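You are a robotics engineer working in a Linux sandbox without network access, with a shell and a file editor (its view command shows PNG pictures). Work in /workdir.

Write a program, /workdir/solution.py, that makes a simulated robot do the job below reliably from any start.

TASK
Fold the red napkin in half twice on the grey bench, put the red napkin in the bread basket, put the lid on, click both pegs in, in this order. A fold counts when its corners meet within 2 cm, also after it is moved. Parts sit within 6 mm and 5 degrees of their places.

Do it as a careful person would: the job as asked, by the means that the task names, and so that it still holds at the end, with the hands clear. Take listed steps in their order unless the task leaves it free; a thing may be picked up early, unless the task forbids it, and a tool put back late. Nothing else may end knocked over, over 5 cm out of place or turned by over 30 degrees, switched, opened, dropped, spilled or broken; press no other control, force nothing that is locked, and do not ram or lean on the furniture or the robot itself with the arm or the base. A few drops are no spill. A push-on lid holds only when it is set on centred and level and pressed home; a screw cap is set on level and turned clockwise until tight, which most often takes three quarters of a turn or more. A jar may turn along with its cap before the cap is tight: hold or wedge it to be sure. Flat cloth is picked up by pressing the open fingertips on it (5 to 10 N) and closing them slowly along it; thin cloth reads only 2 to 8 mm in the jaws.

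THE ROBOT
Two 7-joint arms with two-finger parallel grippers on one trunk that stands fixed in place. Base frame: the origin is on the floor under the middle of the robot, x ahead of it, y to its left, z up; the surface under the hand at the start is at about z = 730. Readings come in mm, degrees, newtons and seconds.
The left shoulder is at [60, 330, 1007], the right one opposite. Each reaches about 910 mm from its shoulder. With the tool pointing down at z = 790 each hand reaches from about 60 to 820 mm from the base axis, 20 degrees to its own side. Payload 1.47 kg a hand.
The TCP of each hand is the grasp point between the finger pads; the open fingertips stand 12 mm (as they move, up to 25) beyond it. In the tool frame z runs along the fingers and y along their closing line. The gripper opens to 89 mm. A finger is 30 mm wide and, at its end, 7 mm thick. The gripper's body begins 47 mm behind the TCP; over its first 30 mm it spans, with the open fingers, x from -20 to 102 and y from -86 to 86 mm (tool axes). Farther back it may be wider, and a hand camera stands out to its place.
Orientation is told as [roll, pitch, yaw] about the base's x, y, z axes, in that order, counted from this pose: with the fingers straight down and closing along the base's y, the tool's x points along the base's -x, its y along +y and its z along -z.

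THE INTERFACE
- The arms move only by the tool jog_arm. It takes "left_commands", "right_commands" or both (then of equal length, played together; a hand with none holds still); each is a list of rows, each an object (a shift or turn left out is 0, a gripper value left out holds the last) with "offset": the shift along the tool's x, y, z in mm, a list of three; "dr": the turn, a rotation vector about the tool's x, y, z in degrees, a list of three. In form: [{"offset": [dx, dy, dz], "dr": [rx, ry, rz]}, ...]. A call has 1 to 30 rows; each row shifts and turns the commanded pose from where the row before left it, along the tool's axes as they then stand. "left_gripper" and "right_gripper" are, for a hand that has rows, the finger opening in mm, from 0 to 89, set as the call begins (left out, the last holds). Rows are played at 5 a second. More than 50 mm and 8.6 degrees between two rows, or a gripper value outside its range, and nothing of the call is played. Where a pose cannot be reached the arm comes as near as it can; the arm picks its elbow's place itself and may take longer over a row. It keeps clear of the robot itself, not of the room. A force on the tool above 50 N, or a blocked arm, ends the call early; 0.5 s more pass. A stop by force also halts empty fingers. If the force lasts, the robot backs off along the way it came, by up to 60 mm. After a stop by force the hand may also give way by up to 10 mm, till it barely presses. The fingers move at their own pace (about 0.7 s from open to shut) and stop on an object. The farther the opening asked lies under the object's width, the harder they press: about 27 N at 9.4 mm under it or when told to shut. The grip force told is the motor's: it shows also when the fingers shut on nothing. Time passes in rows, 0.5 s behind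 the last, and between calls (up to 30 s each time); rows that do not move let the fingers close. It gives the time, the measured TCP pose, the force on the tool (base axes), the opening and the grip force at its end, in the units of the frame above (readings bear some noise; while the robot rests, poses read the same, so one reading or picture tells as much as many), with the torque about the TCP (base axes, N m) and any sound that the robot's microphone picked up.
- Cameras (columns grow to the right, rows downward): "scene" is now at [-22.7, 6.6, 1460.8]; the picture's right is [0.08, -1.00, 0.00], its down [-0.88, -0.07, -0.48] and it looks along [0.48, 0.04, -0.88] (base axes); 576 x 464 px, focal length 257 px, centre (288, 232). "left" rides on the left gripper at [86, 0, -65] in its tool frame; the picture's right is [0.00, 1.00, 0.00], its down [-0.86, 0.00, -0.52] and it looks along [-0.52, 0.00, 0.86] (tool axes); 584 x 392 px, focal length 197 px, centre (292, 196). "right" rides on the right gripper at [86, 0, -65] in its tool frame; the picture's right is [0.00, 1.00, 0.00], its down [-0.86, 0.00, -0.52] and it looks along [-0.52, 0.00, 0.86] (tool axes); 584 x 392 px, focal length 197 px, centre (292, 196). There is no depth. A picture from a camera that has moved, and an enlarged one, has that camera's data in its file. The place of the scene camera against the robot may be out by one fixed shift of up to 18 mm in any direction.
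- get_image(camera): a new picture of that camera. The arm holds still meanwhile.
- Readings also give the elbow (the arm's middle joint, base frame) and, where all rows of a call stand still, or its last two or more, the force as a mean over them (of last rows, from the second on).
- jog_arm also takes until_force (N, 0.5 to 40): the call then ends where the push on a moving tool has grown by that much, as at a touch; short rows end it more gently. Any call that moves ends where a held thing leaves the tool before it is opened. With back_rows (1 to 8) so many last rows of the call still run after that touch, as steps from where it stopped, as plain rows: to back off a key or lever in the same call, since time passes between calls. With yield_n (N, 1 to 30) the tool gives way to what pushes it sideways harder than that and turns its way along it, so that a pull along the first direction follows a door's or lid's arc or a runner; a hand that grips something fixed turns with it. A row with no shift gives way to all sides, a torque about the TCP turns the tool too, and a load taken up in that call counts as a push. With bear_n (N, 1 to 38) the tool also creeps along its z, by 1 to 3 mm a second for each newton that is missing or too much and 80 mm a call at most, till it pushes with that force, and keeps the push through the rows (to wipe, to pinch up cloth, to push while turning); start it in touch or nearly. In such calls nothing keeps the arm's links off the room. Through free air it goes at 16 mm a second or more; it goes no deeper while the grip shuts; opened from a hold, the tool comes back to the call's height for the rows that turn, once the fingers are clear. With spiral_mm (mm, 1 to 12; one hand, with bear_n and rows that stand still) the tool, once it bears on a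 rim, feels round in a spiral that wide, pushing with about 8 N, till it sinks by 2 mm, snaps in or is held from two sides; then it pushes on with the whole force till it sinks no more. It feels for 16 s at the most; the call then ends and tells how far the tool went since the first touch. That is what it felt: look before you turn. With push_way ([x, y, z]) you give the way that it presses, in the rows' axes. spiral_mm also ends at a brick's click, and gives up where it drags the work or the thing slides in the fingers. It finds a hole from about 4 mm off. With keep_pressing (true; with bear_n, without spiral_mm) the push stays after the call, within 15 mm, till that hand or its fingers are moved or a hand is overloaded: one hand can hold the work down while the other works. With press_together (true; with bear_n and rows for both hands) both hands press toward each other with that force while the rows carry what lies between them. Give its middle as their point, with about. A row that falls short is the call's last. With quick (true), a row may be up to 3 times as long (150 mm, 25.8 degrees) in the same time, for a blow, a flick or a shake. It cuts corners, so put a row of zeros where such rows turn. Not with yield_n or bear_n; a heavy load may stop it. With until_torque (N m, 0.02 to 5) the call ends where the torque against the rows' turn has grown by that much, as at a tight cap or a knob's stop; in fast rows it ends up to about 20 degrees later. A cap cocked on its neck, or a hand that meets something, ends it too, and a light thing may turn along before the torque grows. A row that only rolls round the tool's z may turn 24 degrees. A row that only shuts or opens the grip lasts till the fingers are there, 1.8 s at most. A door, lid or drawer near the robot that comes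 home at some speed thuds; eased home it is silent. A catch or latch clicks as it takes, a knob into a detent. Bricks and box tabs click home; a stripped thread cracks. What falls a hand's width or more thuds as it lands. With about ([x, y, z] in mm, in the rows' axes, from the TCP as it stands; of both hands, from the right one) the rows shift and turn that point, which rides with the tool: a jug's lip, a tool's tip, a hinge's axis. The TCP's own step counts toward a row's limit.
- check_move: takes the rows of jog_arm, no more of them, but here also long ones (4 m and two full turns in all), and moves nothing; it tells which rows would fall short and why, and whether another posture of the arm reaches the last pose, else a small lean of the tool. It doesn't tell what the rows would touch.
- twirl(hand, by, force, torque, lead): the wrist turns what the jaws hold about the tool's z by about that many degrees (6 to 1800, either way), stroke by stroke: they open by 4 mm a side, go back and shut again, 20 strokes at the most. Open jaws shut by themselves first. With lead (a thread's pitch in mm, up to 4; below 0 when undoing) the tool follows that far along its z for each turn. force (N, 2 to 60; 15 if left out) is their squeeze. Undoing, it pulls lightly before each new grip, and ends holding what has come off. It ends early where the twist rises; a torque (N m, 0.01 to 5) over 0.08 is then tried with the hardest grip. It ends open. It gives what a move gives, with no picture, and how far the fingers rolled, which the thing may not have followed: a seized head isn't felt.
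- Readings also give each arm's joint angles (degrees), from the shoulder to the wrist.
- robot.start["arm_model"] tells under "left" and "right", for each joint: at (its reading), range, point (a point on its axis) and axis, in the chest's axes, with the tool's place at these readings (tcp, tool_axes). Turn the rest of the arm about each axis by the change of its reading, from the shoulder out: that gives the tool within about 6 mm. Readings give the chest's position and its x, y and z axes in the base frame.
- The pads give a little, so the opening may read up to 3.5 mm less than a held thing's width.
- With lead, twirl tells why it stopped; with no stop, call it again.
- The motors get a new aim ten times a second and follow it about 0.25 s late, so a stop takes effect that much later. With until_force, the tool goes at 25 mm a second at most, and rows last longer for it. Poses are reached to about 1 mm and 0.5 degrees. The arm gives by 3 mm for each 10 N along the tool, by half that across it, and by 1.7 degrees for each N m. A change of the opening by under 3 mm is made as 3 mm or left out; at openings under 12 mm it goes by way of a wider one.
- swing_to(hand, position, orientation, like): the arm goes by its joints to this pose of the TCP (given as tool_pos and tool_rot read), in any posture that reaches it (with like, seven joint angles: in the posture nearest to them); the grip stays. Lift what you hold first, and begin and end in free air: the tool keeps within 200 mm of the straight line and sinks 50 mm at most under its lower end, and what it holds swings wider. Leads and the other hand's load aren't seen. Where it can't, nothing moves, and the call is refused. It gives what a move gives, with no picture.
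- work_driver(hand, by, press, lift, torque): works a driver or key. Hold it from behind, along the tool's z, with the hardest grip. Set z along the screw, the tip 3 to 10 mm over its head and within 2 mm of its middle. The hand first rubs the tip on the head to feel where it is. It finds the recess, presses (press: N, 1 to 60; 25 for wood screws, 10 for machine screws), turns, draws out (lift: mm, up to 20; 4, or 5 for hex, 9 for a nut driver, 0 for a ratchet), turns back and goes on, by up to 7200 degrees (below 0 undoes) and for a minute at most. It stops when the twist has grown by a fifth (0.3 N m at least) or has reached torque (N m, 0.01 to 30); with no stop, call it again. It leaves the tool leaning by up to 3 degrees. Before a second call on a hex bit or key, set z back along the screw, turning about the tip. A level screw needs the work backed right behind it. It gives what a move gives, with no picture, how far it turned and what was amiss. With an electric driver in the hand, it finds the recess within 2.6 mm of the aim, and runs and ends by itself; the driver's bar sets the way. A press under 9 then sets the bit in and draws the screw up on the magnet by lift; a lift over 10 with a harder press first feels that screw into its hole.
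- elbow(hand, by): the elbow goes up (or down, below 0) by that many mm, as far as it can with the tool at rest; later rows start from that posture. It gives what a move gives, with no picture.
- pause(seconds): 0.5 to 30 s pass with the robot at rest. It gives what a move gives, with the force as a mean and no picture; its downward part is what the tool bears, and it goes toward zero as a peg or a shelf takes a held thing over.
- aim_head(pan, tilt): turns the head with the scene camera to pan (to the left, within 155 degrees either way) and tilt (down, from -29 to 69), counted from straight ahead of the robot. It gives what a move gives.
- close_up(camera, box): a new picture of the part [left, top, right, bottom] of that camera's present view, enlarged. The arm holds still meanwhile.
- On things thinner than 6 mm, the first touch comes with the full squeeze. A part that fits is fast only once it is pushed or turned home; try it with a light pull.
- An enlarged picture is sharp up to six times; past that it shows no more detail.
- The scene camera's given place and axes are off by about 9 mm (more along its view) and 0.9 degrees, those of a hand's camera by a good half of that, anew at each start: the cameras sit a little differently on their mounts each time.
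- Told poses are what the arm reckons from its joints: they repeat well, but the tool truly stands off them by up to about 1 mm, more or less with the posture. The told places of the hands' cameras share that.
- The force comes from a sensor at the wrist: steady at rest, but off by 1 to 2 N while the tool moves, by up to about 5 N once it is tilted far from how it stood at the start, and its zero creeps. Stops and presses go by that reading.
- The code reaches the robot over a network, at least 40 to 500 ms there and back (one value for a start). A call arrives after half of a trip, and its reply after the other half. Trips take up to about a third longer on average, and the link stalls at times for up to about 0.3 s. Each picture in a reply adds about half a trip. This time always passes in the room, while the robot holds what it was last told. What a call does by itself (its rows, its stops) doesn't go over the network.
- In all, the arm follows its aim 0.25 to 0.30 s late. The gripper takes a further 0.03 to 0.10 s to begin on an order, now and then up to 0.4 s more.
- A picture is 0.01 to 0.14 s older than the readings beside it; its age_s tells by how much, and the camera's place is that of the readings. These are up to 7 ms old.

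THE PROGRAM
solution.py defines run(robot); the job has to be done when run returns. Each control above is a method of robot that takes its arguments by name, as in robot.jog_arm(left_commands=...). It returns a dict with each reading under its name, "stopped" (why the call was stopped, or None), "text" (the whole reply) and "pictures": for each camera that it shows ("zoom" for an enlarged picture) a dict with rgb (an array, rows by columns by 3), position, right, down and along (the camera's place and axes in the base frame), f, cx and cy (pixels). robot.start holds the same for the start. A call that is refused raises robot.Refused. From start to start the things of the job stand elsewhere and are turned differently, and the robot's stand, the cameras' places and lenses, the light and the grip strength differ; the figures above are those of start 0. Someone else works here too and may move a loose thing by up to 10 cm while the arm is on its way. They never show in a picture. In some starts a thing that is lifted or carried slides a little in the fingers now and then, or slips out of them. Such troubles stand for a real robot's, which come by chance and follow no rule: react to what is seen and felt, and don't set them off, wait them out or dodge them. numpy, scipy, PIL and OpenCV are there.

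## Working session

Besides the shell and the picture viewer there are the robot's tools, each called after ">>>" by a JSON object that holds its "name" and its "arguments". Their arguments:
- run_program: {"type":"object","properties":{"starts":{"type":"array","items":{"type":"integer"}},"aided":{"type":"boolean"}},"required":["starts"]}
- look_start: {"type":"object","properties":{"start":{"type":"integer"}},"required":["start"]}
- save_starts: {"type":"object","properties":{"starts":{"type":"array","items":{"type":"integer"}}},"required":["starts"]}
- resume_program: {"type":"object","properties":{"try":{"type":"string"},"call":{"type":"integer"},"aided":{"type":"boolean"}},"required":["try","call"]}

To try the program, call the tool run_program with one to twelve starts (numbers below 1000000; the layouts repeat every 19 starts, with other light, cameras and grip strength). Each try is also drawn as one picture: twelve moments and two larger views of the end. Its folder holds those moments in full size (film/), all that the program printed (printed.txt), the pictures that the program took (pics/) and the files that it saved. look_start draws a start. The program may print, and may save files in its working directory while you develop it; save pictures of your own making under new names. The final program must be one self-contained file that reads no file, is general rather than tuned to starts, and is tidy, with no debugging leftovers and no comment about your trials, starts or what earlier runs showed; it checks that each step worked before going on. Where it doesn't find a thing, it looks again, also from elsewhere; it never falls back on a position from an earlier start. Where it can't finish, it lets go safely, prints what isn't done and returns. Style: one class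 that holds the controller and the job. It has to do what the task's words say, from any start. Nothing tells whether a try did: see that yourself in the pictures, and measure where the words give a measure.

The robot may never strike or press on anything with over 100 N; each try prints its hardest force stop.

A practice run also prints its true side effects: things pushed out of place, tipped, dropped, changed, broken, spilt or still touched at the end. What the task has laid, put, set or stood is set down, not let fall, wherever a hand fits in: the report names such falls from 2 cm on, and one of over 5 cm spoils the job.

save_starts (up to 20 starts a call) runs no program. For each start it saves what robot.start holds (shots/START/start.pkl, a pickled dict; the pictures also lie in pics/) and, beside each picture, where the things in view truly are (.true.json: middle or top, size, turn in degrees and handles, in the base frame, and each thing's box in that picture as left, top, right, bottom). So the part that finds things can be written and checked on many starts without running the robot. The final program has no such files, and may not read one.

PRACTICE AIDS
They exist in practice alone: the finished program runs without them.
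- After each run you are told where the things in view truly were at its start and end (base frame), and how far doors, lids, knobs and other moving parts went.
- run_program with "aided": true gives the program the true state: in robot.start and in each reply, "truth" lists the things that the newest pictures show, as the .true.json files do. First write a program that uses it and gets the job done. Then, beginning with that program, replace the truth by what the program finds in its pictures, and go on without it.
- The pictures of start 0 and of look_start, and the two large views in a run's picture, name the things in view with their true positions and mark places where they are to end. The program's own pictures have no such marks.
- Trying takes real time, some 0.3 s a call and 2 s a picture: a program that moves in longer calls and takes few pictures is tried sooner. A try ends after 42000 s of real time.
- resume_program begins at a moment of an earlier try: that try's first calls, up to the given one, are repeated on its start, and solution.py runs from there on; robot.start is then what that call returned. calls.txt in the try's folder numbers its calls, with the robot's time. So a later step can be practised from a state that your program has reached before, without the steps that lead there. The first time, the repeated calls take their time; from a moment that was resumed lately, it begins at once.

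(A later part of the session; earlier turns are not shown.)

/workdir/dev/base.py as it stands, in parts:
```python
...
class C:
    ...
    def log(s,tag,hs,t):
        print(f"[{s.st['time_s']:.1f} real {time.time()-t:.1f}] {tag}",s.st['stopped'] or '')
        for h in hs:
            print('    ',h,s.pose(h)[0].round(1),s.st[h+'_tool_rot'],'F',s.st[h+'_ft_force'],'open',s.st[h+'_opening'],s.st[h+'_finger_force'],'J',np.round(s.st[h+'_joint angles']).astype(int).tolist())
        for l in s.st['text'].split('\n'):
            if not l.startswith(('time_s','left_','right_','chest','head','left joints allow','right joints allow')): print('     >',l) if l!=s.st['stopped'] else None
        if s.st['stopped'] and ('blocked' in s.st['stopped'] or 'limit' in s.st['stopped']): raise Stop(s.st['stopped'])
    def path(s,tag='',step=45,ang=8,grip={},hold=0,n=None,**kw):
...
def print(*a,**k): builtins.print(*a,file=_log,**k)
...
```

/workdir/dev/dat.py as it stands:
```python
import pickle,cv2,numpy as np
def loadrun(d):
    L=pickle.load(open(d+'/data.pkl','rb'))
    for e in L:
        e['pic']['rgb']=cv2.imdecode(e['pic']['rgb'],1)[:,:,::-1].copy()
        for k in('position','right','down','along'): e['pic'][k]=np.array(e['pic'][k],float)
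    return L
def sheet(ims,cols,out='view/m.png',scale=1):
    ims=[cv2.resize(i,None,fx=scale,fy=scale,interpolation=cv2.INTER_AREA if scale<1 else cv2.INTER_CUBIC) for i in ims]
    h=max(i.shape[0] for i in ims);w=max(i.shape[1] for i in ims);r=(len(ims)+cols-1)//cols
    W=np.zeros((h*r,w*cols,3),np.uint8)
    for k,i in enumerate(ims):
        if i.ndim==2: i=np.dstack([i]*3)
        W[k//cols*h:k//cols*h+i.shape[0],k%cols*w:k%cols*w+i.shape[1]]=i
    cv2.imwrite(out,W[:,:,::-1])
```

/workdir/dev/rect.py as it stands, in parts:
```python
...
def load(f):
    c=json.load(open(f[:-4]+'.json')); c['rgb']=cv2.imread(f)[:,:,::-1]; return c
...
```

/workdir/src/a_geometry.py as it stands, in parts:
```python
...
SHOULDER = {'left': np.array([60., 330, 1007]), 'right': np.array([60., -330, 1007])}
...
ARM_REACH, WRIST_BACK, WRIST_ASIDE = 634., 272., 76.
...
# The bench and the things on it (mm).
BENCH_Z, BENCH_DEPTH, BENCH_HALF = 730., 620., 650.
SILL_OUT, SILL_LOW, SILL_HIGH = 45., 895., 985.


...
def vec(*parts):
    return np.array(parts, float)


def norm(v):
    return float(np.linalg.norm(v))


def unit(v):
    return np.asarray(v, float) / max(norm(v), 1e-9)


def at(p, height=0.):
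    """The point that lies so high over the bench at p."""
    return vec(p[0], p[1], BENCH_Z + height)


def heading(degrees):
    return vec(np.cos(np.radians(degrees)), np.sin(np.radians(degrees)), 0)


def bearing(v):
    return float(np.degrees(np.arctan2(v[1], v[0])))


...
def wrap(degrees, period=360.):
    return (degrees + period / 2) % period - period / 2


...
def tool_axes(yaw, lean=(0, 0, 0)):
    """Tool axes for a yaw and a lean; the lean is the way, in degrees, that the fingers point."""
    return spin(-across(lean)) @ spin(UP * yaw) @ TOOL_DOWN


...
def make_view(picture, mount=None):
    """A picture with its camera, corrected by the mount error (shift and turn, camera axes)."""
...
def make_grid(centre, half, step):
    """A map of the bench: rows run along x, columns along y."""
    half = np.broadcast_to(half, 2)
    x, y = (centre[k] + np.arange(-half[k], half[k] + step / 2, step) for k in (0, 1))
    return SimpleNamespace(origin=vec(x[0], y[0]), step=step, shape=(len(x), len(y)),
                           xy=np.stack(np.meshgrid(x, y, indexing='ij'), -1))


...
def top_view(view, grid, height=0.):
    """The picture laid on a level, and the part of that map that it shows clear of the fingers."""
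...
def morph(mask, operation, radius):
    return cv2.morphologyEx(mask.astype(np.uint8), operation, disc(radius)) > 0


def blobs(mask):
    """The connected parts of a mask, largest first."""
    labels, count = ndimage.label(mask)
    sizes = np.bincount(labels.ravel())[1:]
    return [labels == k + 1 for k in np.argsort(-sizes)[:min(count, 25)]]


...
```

View /workdir/view/m.png

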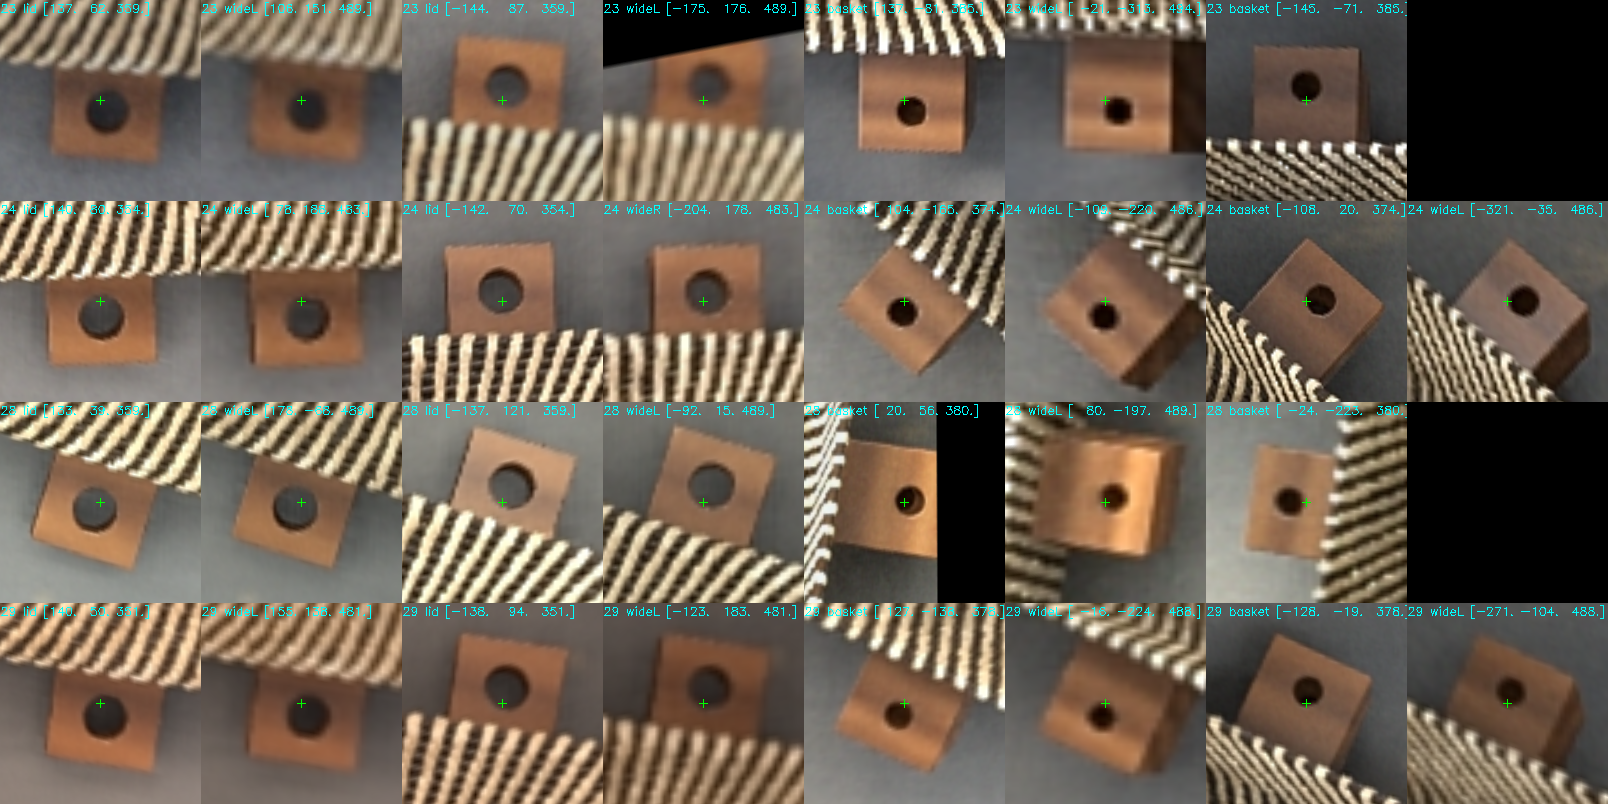

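```bash
cd /workdir; cat > src/b_things.py <<'E'


# ---------------------------------------------------------------- finding the rigid things

def colours(image, seen):
    """Masks of the job's materials on a map, judged against the grey of the bench."""
    smooth = cv2.GaussianBlur(image, (0, 0), .8)
    pixels = smooth[seen] if seen.any() else smooth.reshape(-1, 3)
    grey = pixels[(np.ptp(pixels, axis=1) < .25 * pixels.max(1)) & (pixels.max(1) > 35)]
    tint = np.median(grey / grey.mean(1, keepdims=True), 0) if len(grey) > 200 else np.ones(3)
    r, g, b = np.moveaxis(smooth / tint, -1, 0)
    strength, hue = (r - b) / (r + g + b + 15), (g - b) / np.maximum(r - b, 1)
    return SimpleNamespace(
        strength=strength, hue=hue, light=(r + g + b) / 3, red=r,
        napkin=seen & (strength > .09) & (hue < .16),
        peg=seen & (strength > .2) & (hue > .17) & (hue < .33),
        wood=seen & (strength > .09) & (hue > .29) & (hue < .49),
        straw=seen & (strength > .055) & (hue >= .49))


def find_wall(views):
    """The x at which the bench ends at the brighter wall."""
    grid = make_grid((880, 0), (240, 560), 2.)
    rises = []
    for view in views:
        image, seen = top_view(view, grid)
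        light = np.log(image.mean(2) + 10)
        light[~seen] = np.nan
        rise = light[3:] - light[:-3]
        rises.append(np.where(np.isfinite(rise).sum(1) > 60, np.nanmedian(np.c_[rise, np.zeros(len(rise))], 1), 0))
    rise = np.mean(rises, 0)
    if rise.max() < .08:
        return None
    first = int(np.argmax(rise > min(.6 * rise.max(), .15)))
    return float(grid.origin[0] + grid.step * (first + rise[first:first + 4].argmax() + 1.5))


def find_weave(view, grid):
    """Middle and turn (by quarters) of the big woven squares that a picture shows."""
    image, seen = top_view(view, grid, 35.)
    straw = ndimage.gaussian_filter(colours(image, seen).straw.astype(float), 5 / grid.step) > .3
    found = []
    for blob in blobs(morph(ndimage.binary_fill_holes(straw), cv2.MORPH_OPEN, 30 / grid.step)):
        if blob.sum() * grid.step ** 2 > 170 ** 2:
            middle, sides, turn = cv2.minAreaRect(grid.xy[blob].astype(np.float32))
            found.append(SimpleNamespace(centre=at(middle), yaw=turn, whole=min(sides) > 225))
    return found


def find_holes(view, near, height, radius, reach):
    """Round holes in wood within reach of a point, at a known height, as (score, point), best first."""
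    grid = make_grid(near, reach, .7)
    image, seen = top_view(view, grid, height)
    look = colours(image, seen)
    wood = morph(look.wood, cv2.MORPH_OPEN, 2).astype(np.float32)
    span = np.arange(-int((radius + 6) / grid.step), int((radius + 6) / grid.step) + 1) * grid.step
    distance = np.hypot(*np.meshgrid(span, span))

    def ring(values, inner, outer):
        weight = np.clip(np.minimum(distance - inner, outer - distance) / grid.step + .5, 0, 1)
        return cv2.filter2D(values.astype(np.float32), -1, (weight / weight.sum()).astype(np.float32))

    red = np.log(look.red + 8)
    step = ring(red, radius, radius + 1.8) - ring(red, radius - 1.8, radius)
    score = ndimage.gaussian_filter(step, .7) * (ring(wood, radius + 1.5, radius + 5) > .55)
    peaks = np.argwhere((score == ndimage.maximum_filter(score, 21)) & (score > .1))
    found = []
    for i, j in peaks:
        patch = np.maximum(score[max(i - 2, 0):i + 3, max(j - 2, 0):j + 3] - .75 * score[i, j], 0)
        middle = vec(max(i - 2, 0), max(j - 2, 0)) + ndimage.center_of_mass(patch)
        found.append((float(score[i, j]), at(grid.origin + middle * grid.step, height)))
    return sorted(found, key=lambda hole: -hole[0])


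def find_hole_pair(view, near, height, radius):
    """Middle and turn of the two peg holes of the lid or the basket."""
    holes = find_holes(view, near, height, radius, HOLE_OUT + 60)[:8]
    pairs = [(min(s, t), p, q) for k, (s, p) in enumerate(holes) for t, q in holes[:k]
             if abs(norm(p - q) - 2 * HOLE_OUT) < 7 and norm((p + q)[:2] / 2 - near[:2]) < 70]
    if not pairs:
        return None
    _, p, q = max(pairs, key=lambda pair: pair[0])
    return SimpleNamespace(centre=at((p + q) / 2), yaw=bearing(p - q), holes=[p, q])


def has_knob(view, centre):
    """Whether the woven square at centre is the lid."""
    grid = make_grid(centre, 130, 1.5)
    wood = colours(*top_view(view, grid, KNOB_TOP)).wood & (np.linalg.norm(grid.xy - centre[:2], axis=-1) < 60)
    return morph(wood, cv2.MORPH_OPEN, 7 / grid.step).any()


def find_rack(view, grid):
    """The outline of the pale wooden peg rack."""
    look = colours(*top_view(view, grid, RACK_TOP))
    straw = ndimage.binary_fill_holes(look.straw & (look.strength > .08))
    for blob in blobs(morph(straw, cv2.MORPH_OPEN, 6 / grid.step)):
        box = cv2.minAreaRect(grid.xy[blob].astype(np.float32))
        if 75 < max(box[1]) < 125 and 20 < min(box[1]) < 55:
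            return cv2.boxPoints(box).astype(float)
    return None


def find_pegs(view, grid):
    """The lying pegs on a map: middle, way from head to pin, and whether all of the peg shows."""
    look = colours(*top_view(view, grid, PEG_RADIUS))
    rim = (look.strength > .13) & (look.hue > .15) & (look.hue < .36)
    pegs = []
    for head in blobs(morph(look.peg, cv2.MORPH_OPEN, 4 / grid.step)):
        if not 130 < head.sum() * grid.step ** 2 < 1300:
            continue
        middle = grid.xy[head].mean(0)
        labels, _ = ndimage.label(head | (rim & (np.linalg.norm(grid.xy - middle, axis=-1) < 40)))
        points = grid.xy[labels == labels[head][0]]
        way = np.linalg.eigh(np.cov(points.T))[1][:, 1]
        along = (points - points.mean(0)) @ way
        way, along = (way, along) if np.mean(along ** 3) > 0 else (-way, -along)
        low, high = np.percentile(along, [.5, 99.8])
        whole = abs(high - low - PEG_LENGTH) < 7
        centre = points.mean(0) + way * (low + high) / 2 if whole else middle
        pegs.append(SimpleNamespace(centre=at(centre, PEG_RADIUS), way=vec(*way, 0), whole=whole))
    return pegs
E
python3 - <<'E'
s=open('/workdir/src/a_geometry.py').read()
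s=s.replace("""BENCH_Z, BENCH_DEPTH, BENCH_HALF = 730., 620., 650.
SILL_OUT, SILL_LOW, SILL_HIGH = 45., 895., 985.
""","""BENCH_Z, BENCH_DEPTH, BENCH_HALF = 730., 600., 640.
SILL_OUT, SILL_LOW, SILL_HIGH = 40., 895., 985.
HOLE_OUT, BASKET_HOLE, LID_HOLE = 145., 4.5, 6.7
BLOCK_TOP, TAB_TOP, KNOB_TOP, RACK_TOP = 38., 5., 54., 25.
PEG_RADIUS, PEG_LENGTH, PIN_LENGTH = 10.5, 46., 22.
""")
open('/workdir/src/a_geometry.py','w').write(s)
E
cat > dev/lib.py <<'E'
import sys,pickle,json,glob,time; sys.path.insert(0,'/workdir/dev')
from dat import *
for _f in sorted(glob.glob('/workdir/src/[a-c]_*.py')): exec(open(_f).read())
show=lambda im:np.ascontiguousarray(np.clip(im[::-1,::-1],0,255).astype(np.uint8))
np.set_printoptions(suppress=True,linewidth=200)
E
cat > dev/t4.py <<'E'
from lib import *
M=pickle.load(open('dev/mounts.pkl','rb'))
for s in range(20,32):
    L=loadrun(f'runs/026_start{s}')
    T=json.load(open(f'shots/{s-19}/pics/000_scene.true.json'))['things']
    V={}
    for e in L: V.setdefault(e['tag'],[]).append(make_view(e['pic'],M[s,e['hand']]))
    W=V['wide']+V['mid']; t0=time.time()
    wall=find_wall(W); g=make_grid((wall-300,0),(295,760),2.)
    print(s,'wall',wall)
    get=lambda n:[t for t in T if t['name']==n and 'centre' in t]
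    for name,tag,z,r in(('woven basket lid','lid',TAB_TOP,LID_HOLE),('bread basket','basket',BLOCK_TOP,BASKET_HOLE)):
        t=get(name)[0]; c=at(t['centre']); o=''
        for v in W:
            for w in find_weave(v,g):
                if norm(w.centre-c)<150: o+=f" [{(w.centre-c)[:2].round()} {wrap(w.yaw-t['yaw'],90):.0f} {int(w.whole)} k{int(has_knob(v,w.centre))}]"
                elif min(norm(w.centre-at(q['centre'])) for q in get('woven basket lid')+get('bread basket'))>150: o+=' FALSE'
        for v in V[tag]+V['wide']:
            p=find_hole_pair(v,c,z,r)
            if p: o+=f" H {(p.centre-c)[:2].round(1)} {wrap(p.yaw-90-t['yaw'],180):.1f} {norm(p.holes[0]-p.holes[1]):.1f}"
        print('   ',tag,o)
    print('    rack',[(R.mean(0).round(),np.ptp(R,axis=0).round()) for R in [find_rack(v,g) for v in W] if R is not None])
    def pe(p):
        t=min(get('red lid peg'),key=lambda t:norm(p.centre-t['centre'])); return f"{(p.centre-t['centre'])[:2].round(1)} {wrap(bearing(p.way)-t['yaw']):.0f} {int(p.whole)};"
    print('    pegs',*[pe(p) for v in W for p in find_pegs(v,g)],' close',*[pe(p) for v,t in zip(V.get('peg',[]),get('red lid peg')) for p in find_pegs(v,make_grid(t['centre'],45,.5))])
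E
python3 dev/t4.py
```

```text
20 wall 823.0
    lid  [[2. 3.] -0 1 k1] H [ 0.7 -1. ] 0.0 287.0 H [0.8 0. ] -0.0 289.7
    basket  [[2. 6.] -1 1 k0] H [0.5 0.6] -0.6 287.1 H [0.6 0.9] -0.6 286.7
    rack [(array([603., 289.]), array([ 38., 106.])), (array([604., 284.]), array([36., 92.]))]
    pegs [-1.5  1.3] 177 1; [-1.   1.3] 180 1; [-1.3  1.3] -180 1;  close [-0.3 -0.1] 179 1; [-0.   0.4] 179 1;
21 wall 873.0
    lid  [[-1.  7.] -0 1 k1] H [ 0.4 -1.3] -0.1 290.0 H [ 0.  -2.3] -0.1 290.8
    basket  [[3. 5.] -1 1 k0] H [0.4 0.2] -0.7 285.6 H [-8.4 -6.1] 3.1 285.1
    rack [(array([651., 240.]), array([ 42., 108.])), (array([651., 231.]), array([38., 90.]))]
    pegs [-1.8 -1.8] 179 1; [-1.3 -3.9] 179 1;  close [ 0.4 -0.6] 179 1; [ 0.2 -0.8] -179 1;
22 wall 773.0
    lid  [[2. 8.] -0 1 k1] H [ 0.3 -1.4] -0.5 290.0 H [-0.2 -2. ] -0.4 290.0
    basket  [[0. 2.] -0 1 k0] H [-0.4 -1.4] 0.3 286.0 H [-0.8 -2. ] 0.3 286.4
    rack [(array([553., 240.]), array([ 38., 104.])), (array([554., 232.]), array([36., 92.]))]
    pegs [-1. -0.] -175 1; [-0.6 -0.7] 180 1; [-1.5 -1.8] -180 1;  close
23 wall 873.0
    lid  [[0. 4.] 0 1 k1] H [ 0.5 -1.8] 0.3 289.3 H [ 1.1 -1.8] 0.1 288.7
    basket  [[  5. -29.] 2 0 k0] H [ 0.5 -1.6] 0.5 287.0 H [-0.3 -4.8] 0.6 287.7
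    rack [(array([651., 288.]), array([ 46., 108.])), (array([652., 281.]), array([40., 90.]))]
    pegs [-1.4 -3.6] -175 1; [ 0.3 -0.1] 180 1; [ 0.1 -2.9] 180 1;  close [-0.7 -2.9] -180 1; [-0.8 -1.8] 180 1;
24 wall 921.0
    lid  [[-4.  6.] 0 1 k1] H [-0.9  0.1] 0.1 289.9 H [-1.2 -1.7] 0.0 290.0
    basket  [[ 2. -3.] -1 1 k0] H [-1.4 -2.5] -0.2 285.5
    rack [(array([697., 238.]), array([ 46., 108.])), (array([699., 231.]), array([42., 90.]))]
    pegs [ 4.1 -7.8] -179 0; [-3.9 -2.8] 178 1; [-0.1 -4.6] -176 1;  close [ 0.6 -2.5] 179 1; [-1.  -2.7] 179 1;
25 wall 775.0
    lid  [[6. 1.] 0 1 k1] H [ 1.2 -1.8] 0.2 289.9 H [ 1.1 -2. ] 0.0 288.7
    basket  [[-0.  5.] -0 1 k0] H [ 2.  -0.2] -0.4 286.0 H [ 2.  -2.1] -0.6 286.0
    rack [(array([555., 384.]), array([ 38., 100.])), (array([ 442., -140.]), array([100.,  40.]))]
    pegs [-0.1 -2.1] 180 1; [ 0.4 -3.4] 176 1;  close [ 0.7 -2.1] 179 1;
26 wall 823.0
    lid  [[ 3. -0.] 0 1 k1] H [ 1.6 -2.5] 0.1 289.3
    basket  [[4. 3.] 0 1 k0] H [ 1.5 -0.2] -0.3 286.0 H [ 0.2 -1.2] -0.2 286.6
    rack [(array([603., 385.]), array([38., 98.]))]
    pegs [ 1.8 -4.7] -175 1; [-0.1 -3. ] -178 1;  close [ 0.3 -1.6] -179 1;
27 wall 1023.0
    lid  [[-9.  8.] 1 1 k1] H [0.6 0.3] 0.5 289.4 H [ 1.3 -0.6] 0.5 290.7
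    basket  [[7. 1.] -1 1 k0] H [1.8 0.3] -0.3 286.8 H [-0.1 -0.4] -0.3 287.5
    rack [(array([799., 186.]), array([46., 92.]))]
    pegs [1.9 1.9] 178 1; [-1.2 16.4] 141 0;  close [-1.7 14.5] 125 0; [0.1 0. ] 180 1;
28 wall 775.0
    lid  [[ 1. -7.] -0 1 k1] H [ 1.4 -0.6] -0.4 290.3 H [ 1.7 -0.3] -0.5 290.0
    basket  [[ -7. -36.] 2 0 k0] H [0.4 0.9] 0.2 286.1
    rack [(array([555., 388.]), array([ 38., 100.]))]
    pegs [2.6 5.1] 178 1; [3.4 1.3] -178 1; [2.1 0.9] 179 1;  close [0.9 0.3] 180 1; [1.  0.6] -180 1;
29 wall 823.0
    lid  [[1. 5.] 1 1 k1] H [ 0.4 -1.4] 0.3 290.6 H [ 0.3 -2.2] 0.2 290.4
    basket  [[4. 4.] -0 1 k0] H [ 0.2 -0.1] 0.2 287.0 H [-1.  -1.5] 0.4 287.4
    rack [(array([602., 288.]), array([ 40., 108.])), (array([602., 276.]), array([36., 80.]))]
    pegs [ 1.6 -1.9] -177 1; [ 0.2 -1.5] -180 1; [-2.  -1.5] 180 1;  close [-0.2 -0.7] -180 1; [-0.9 -0.6] 180 1;
30 wall 923.0
    lid  [[-2.  7.] -2 1 k1] [[  0. -66.] -2 0 k1] H [ 0.4 -3.3] -0.2 290.2 H [ 0.6 -4.1] -0.3 289.7
    basket  [[3. 4.] -1 1 k0] H [-1.7 -1.3] -0.3 286.2
    rack [(array([700., 240.]), array([ 44., 104.])), (array([700., 231.]), array([40., 90.]))]
    pegs [ 1.9 -2.6] -172 1; [ 4.2 -2.8] 173 1; [-0.6 -2.1] 178 1; [ 1.4 -4.1] 179 1;  close [ 0.4 -2. ] 179 1; [ 0.  -2.9] -178 1;
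31 wall 823.0
    lid  [[-4.  1.] -0 1 k1] H [ 0.1 -1.1] -0.1 289.7 H [ 0.4 -1. ] -0.2 289.0
    basket  [[0. 7.] 0 1 k0] H [0.4 0.6] 0.4 286.1
    rack [(array([602., 289.]), array([ 40., 106.])), (array([602., 280.]), array([36., 84.]))]
    pegs [-0.7  0. ] 177 1; [-0.9  0.3] 180 1; [ 1.8 -1.7] 180 1;  close [ 0.8 -1.5] 179 1; [-0.1 -0.9] 180 1;
```

```bash
cd /workdir; sed -i 's/BLOCK_TOP, TAB_TOP, KNOB_TOP, RACK_TOP = 38., 5./BLOCK_TOP, TAB_TOP, KNOB_TOP, RACK_TOP = 34., 5./' src/a_geometry.py; cat > dev/t5.py <<'E'
from lib import *
def over(h,tip,axes):
    z=axes[:,2]; d=tip-SHOULDER[h]; u=unit(d-z*(d@z)); return norm(d-WRIST_BACK*z-WRIST_ASIDE*u)-ARM_REACH
for s in range(19):
    T=json.load(open(f'shots/{s}/pics/000_scene.true.json'))['things']
    t=[t for t in T if t['name']=='bread basket' and 'centre' in t][0]; o=''
    for k in(-1,1):
        w=heading(t['yaw']+90)*k; p=at(vec(*t['centre'])+w*145,75); d=p-SHOULDER['right']; d[2]=0
        l=[next((l for l in range(60) if over('right',p,tool_axes(0,u*l))<=0),99) for u in(unit(d),w)]
        o+=f"  {p[:2].round()} r {norm(d):.0f} ang {wrap(bearing(w)-bearing(d)):.0f} lean {l}"
    print(s,o)
E
python3 dev/t5.py
```

```text
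0   [ 331. -428.] r 288 ang -125 lean [0, 0]  [ 569. -262.] r 513 ang 27 lean [0, 0]
1   [ 439. -282.] r 382 ang 93 lean [0, 0]  [ 489. -568.] r 491 ang -51 lean [0, 0]
2   [ 536. -217.] r 489 ang 104 lean [0, 0]  [ 668. -475.] r 625 ang -50 lean [0, 0]
3   [ 562. -343.] r 502 ang 46 lean [0, 0]  [ 354. -545.] r 364 ang -100 lean [0, 0]
4   [ 452. -223.] r 406 ang 163 lean [0, 0]  [ 742. -233.] r 689 ang -10 lean [0, 0]
5   [ 544. -309.] r 484 ang 136 lean [0, 0]  [ 762. -499.] r 723 ang -27 lean [4, 4]
6   [ 533. -162.] r 502 ang 33 lean [0, 0]  [ 359. -394.] r 305 ang -115 lean [0, 0]
7   [ 494. -426.] r 445 ang -108 lean [0, 0]  [ 644. -178.] r 603 ang 44 lean [0, 0]
8   [ 520. -368.] r 461 ang 160 lean [0, 0]  [ 782. -490.] r 740 ang -12 lean [8, 8]
9   [ 356. -352.] r 297 ang -95 lean [0, 0]  [402. -66.] r 432 ang 43 lean [0, 0]
10   [ 453. -311.] r 393 ang 152 lean [0, 0]  [ 715. -433.] r 664 ang -16 lean [0, 0]
11   [ 639. -506.] r 605 ang -70 lean [0, 0]  [ 623. -216.] r 575 ang 82 lean [0, 0]
12   [ 446. -190.] r 411 ang 115 lean [0, 0]  [ 652. -396.] r 595 ang -39 lean [0, 0]
13   [ 262. -273.] r 210 ang 168 lean [0, 0]  [ 552. -253.] r 498 ang -5 lean [0, 0]
14   [ 406. -553.] r 412 ang -40 lean [0, 0]  [ 322. -275.] r 267 ang 95 lean [0, 0]
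15   [ 687. -499.] r 649 ang -49 lean [0, 0]  [ 559. -239.] r 508 ang 106 lean [0, 0]
16   [ 525. -199.] r 483 ang 64 lean [0, 0]  [ 475. -485.] r 443 ang -80 lean [0, 0]
17   [ 339. -265.] r 287 ang 86 lean [0, 0]  [ 385. -551.] r 393 ang -47 lean [0, 0]
18   [ 501. -298.] r 442 ang 88 lean [0, 0]  [ 511. -588.] r 520 ang -58 lean [0, 0]
```

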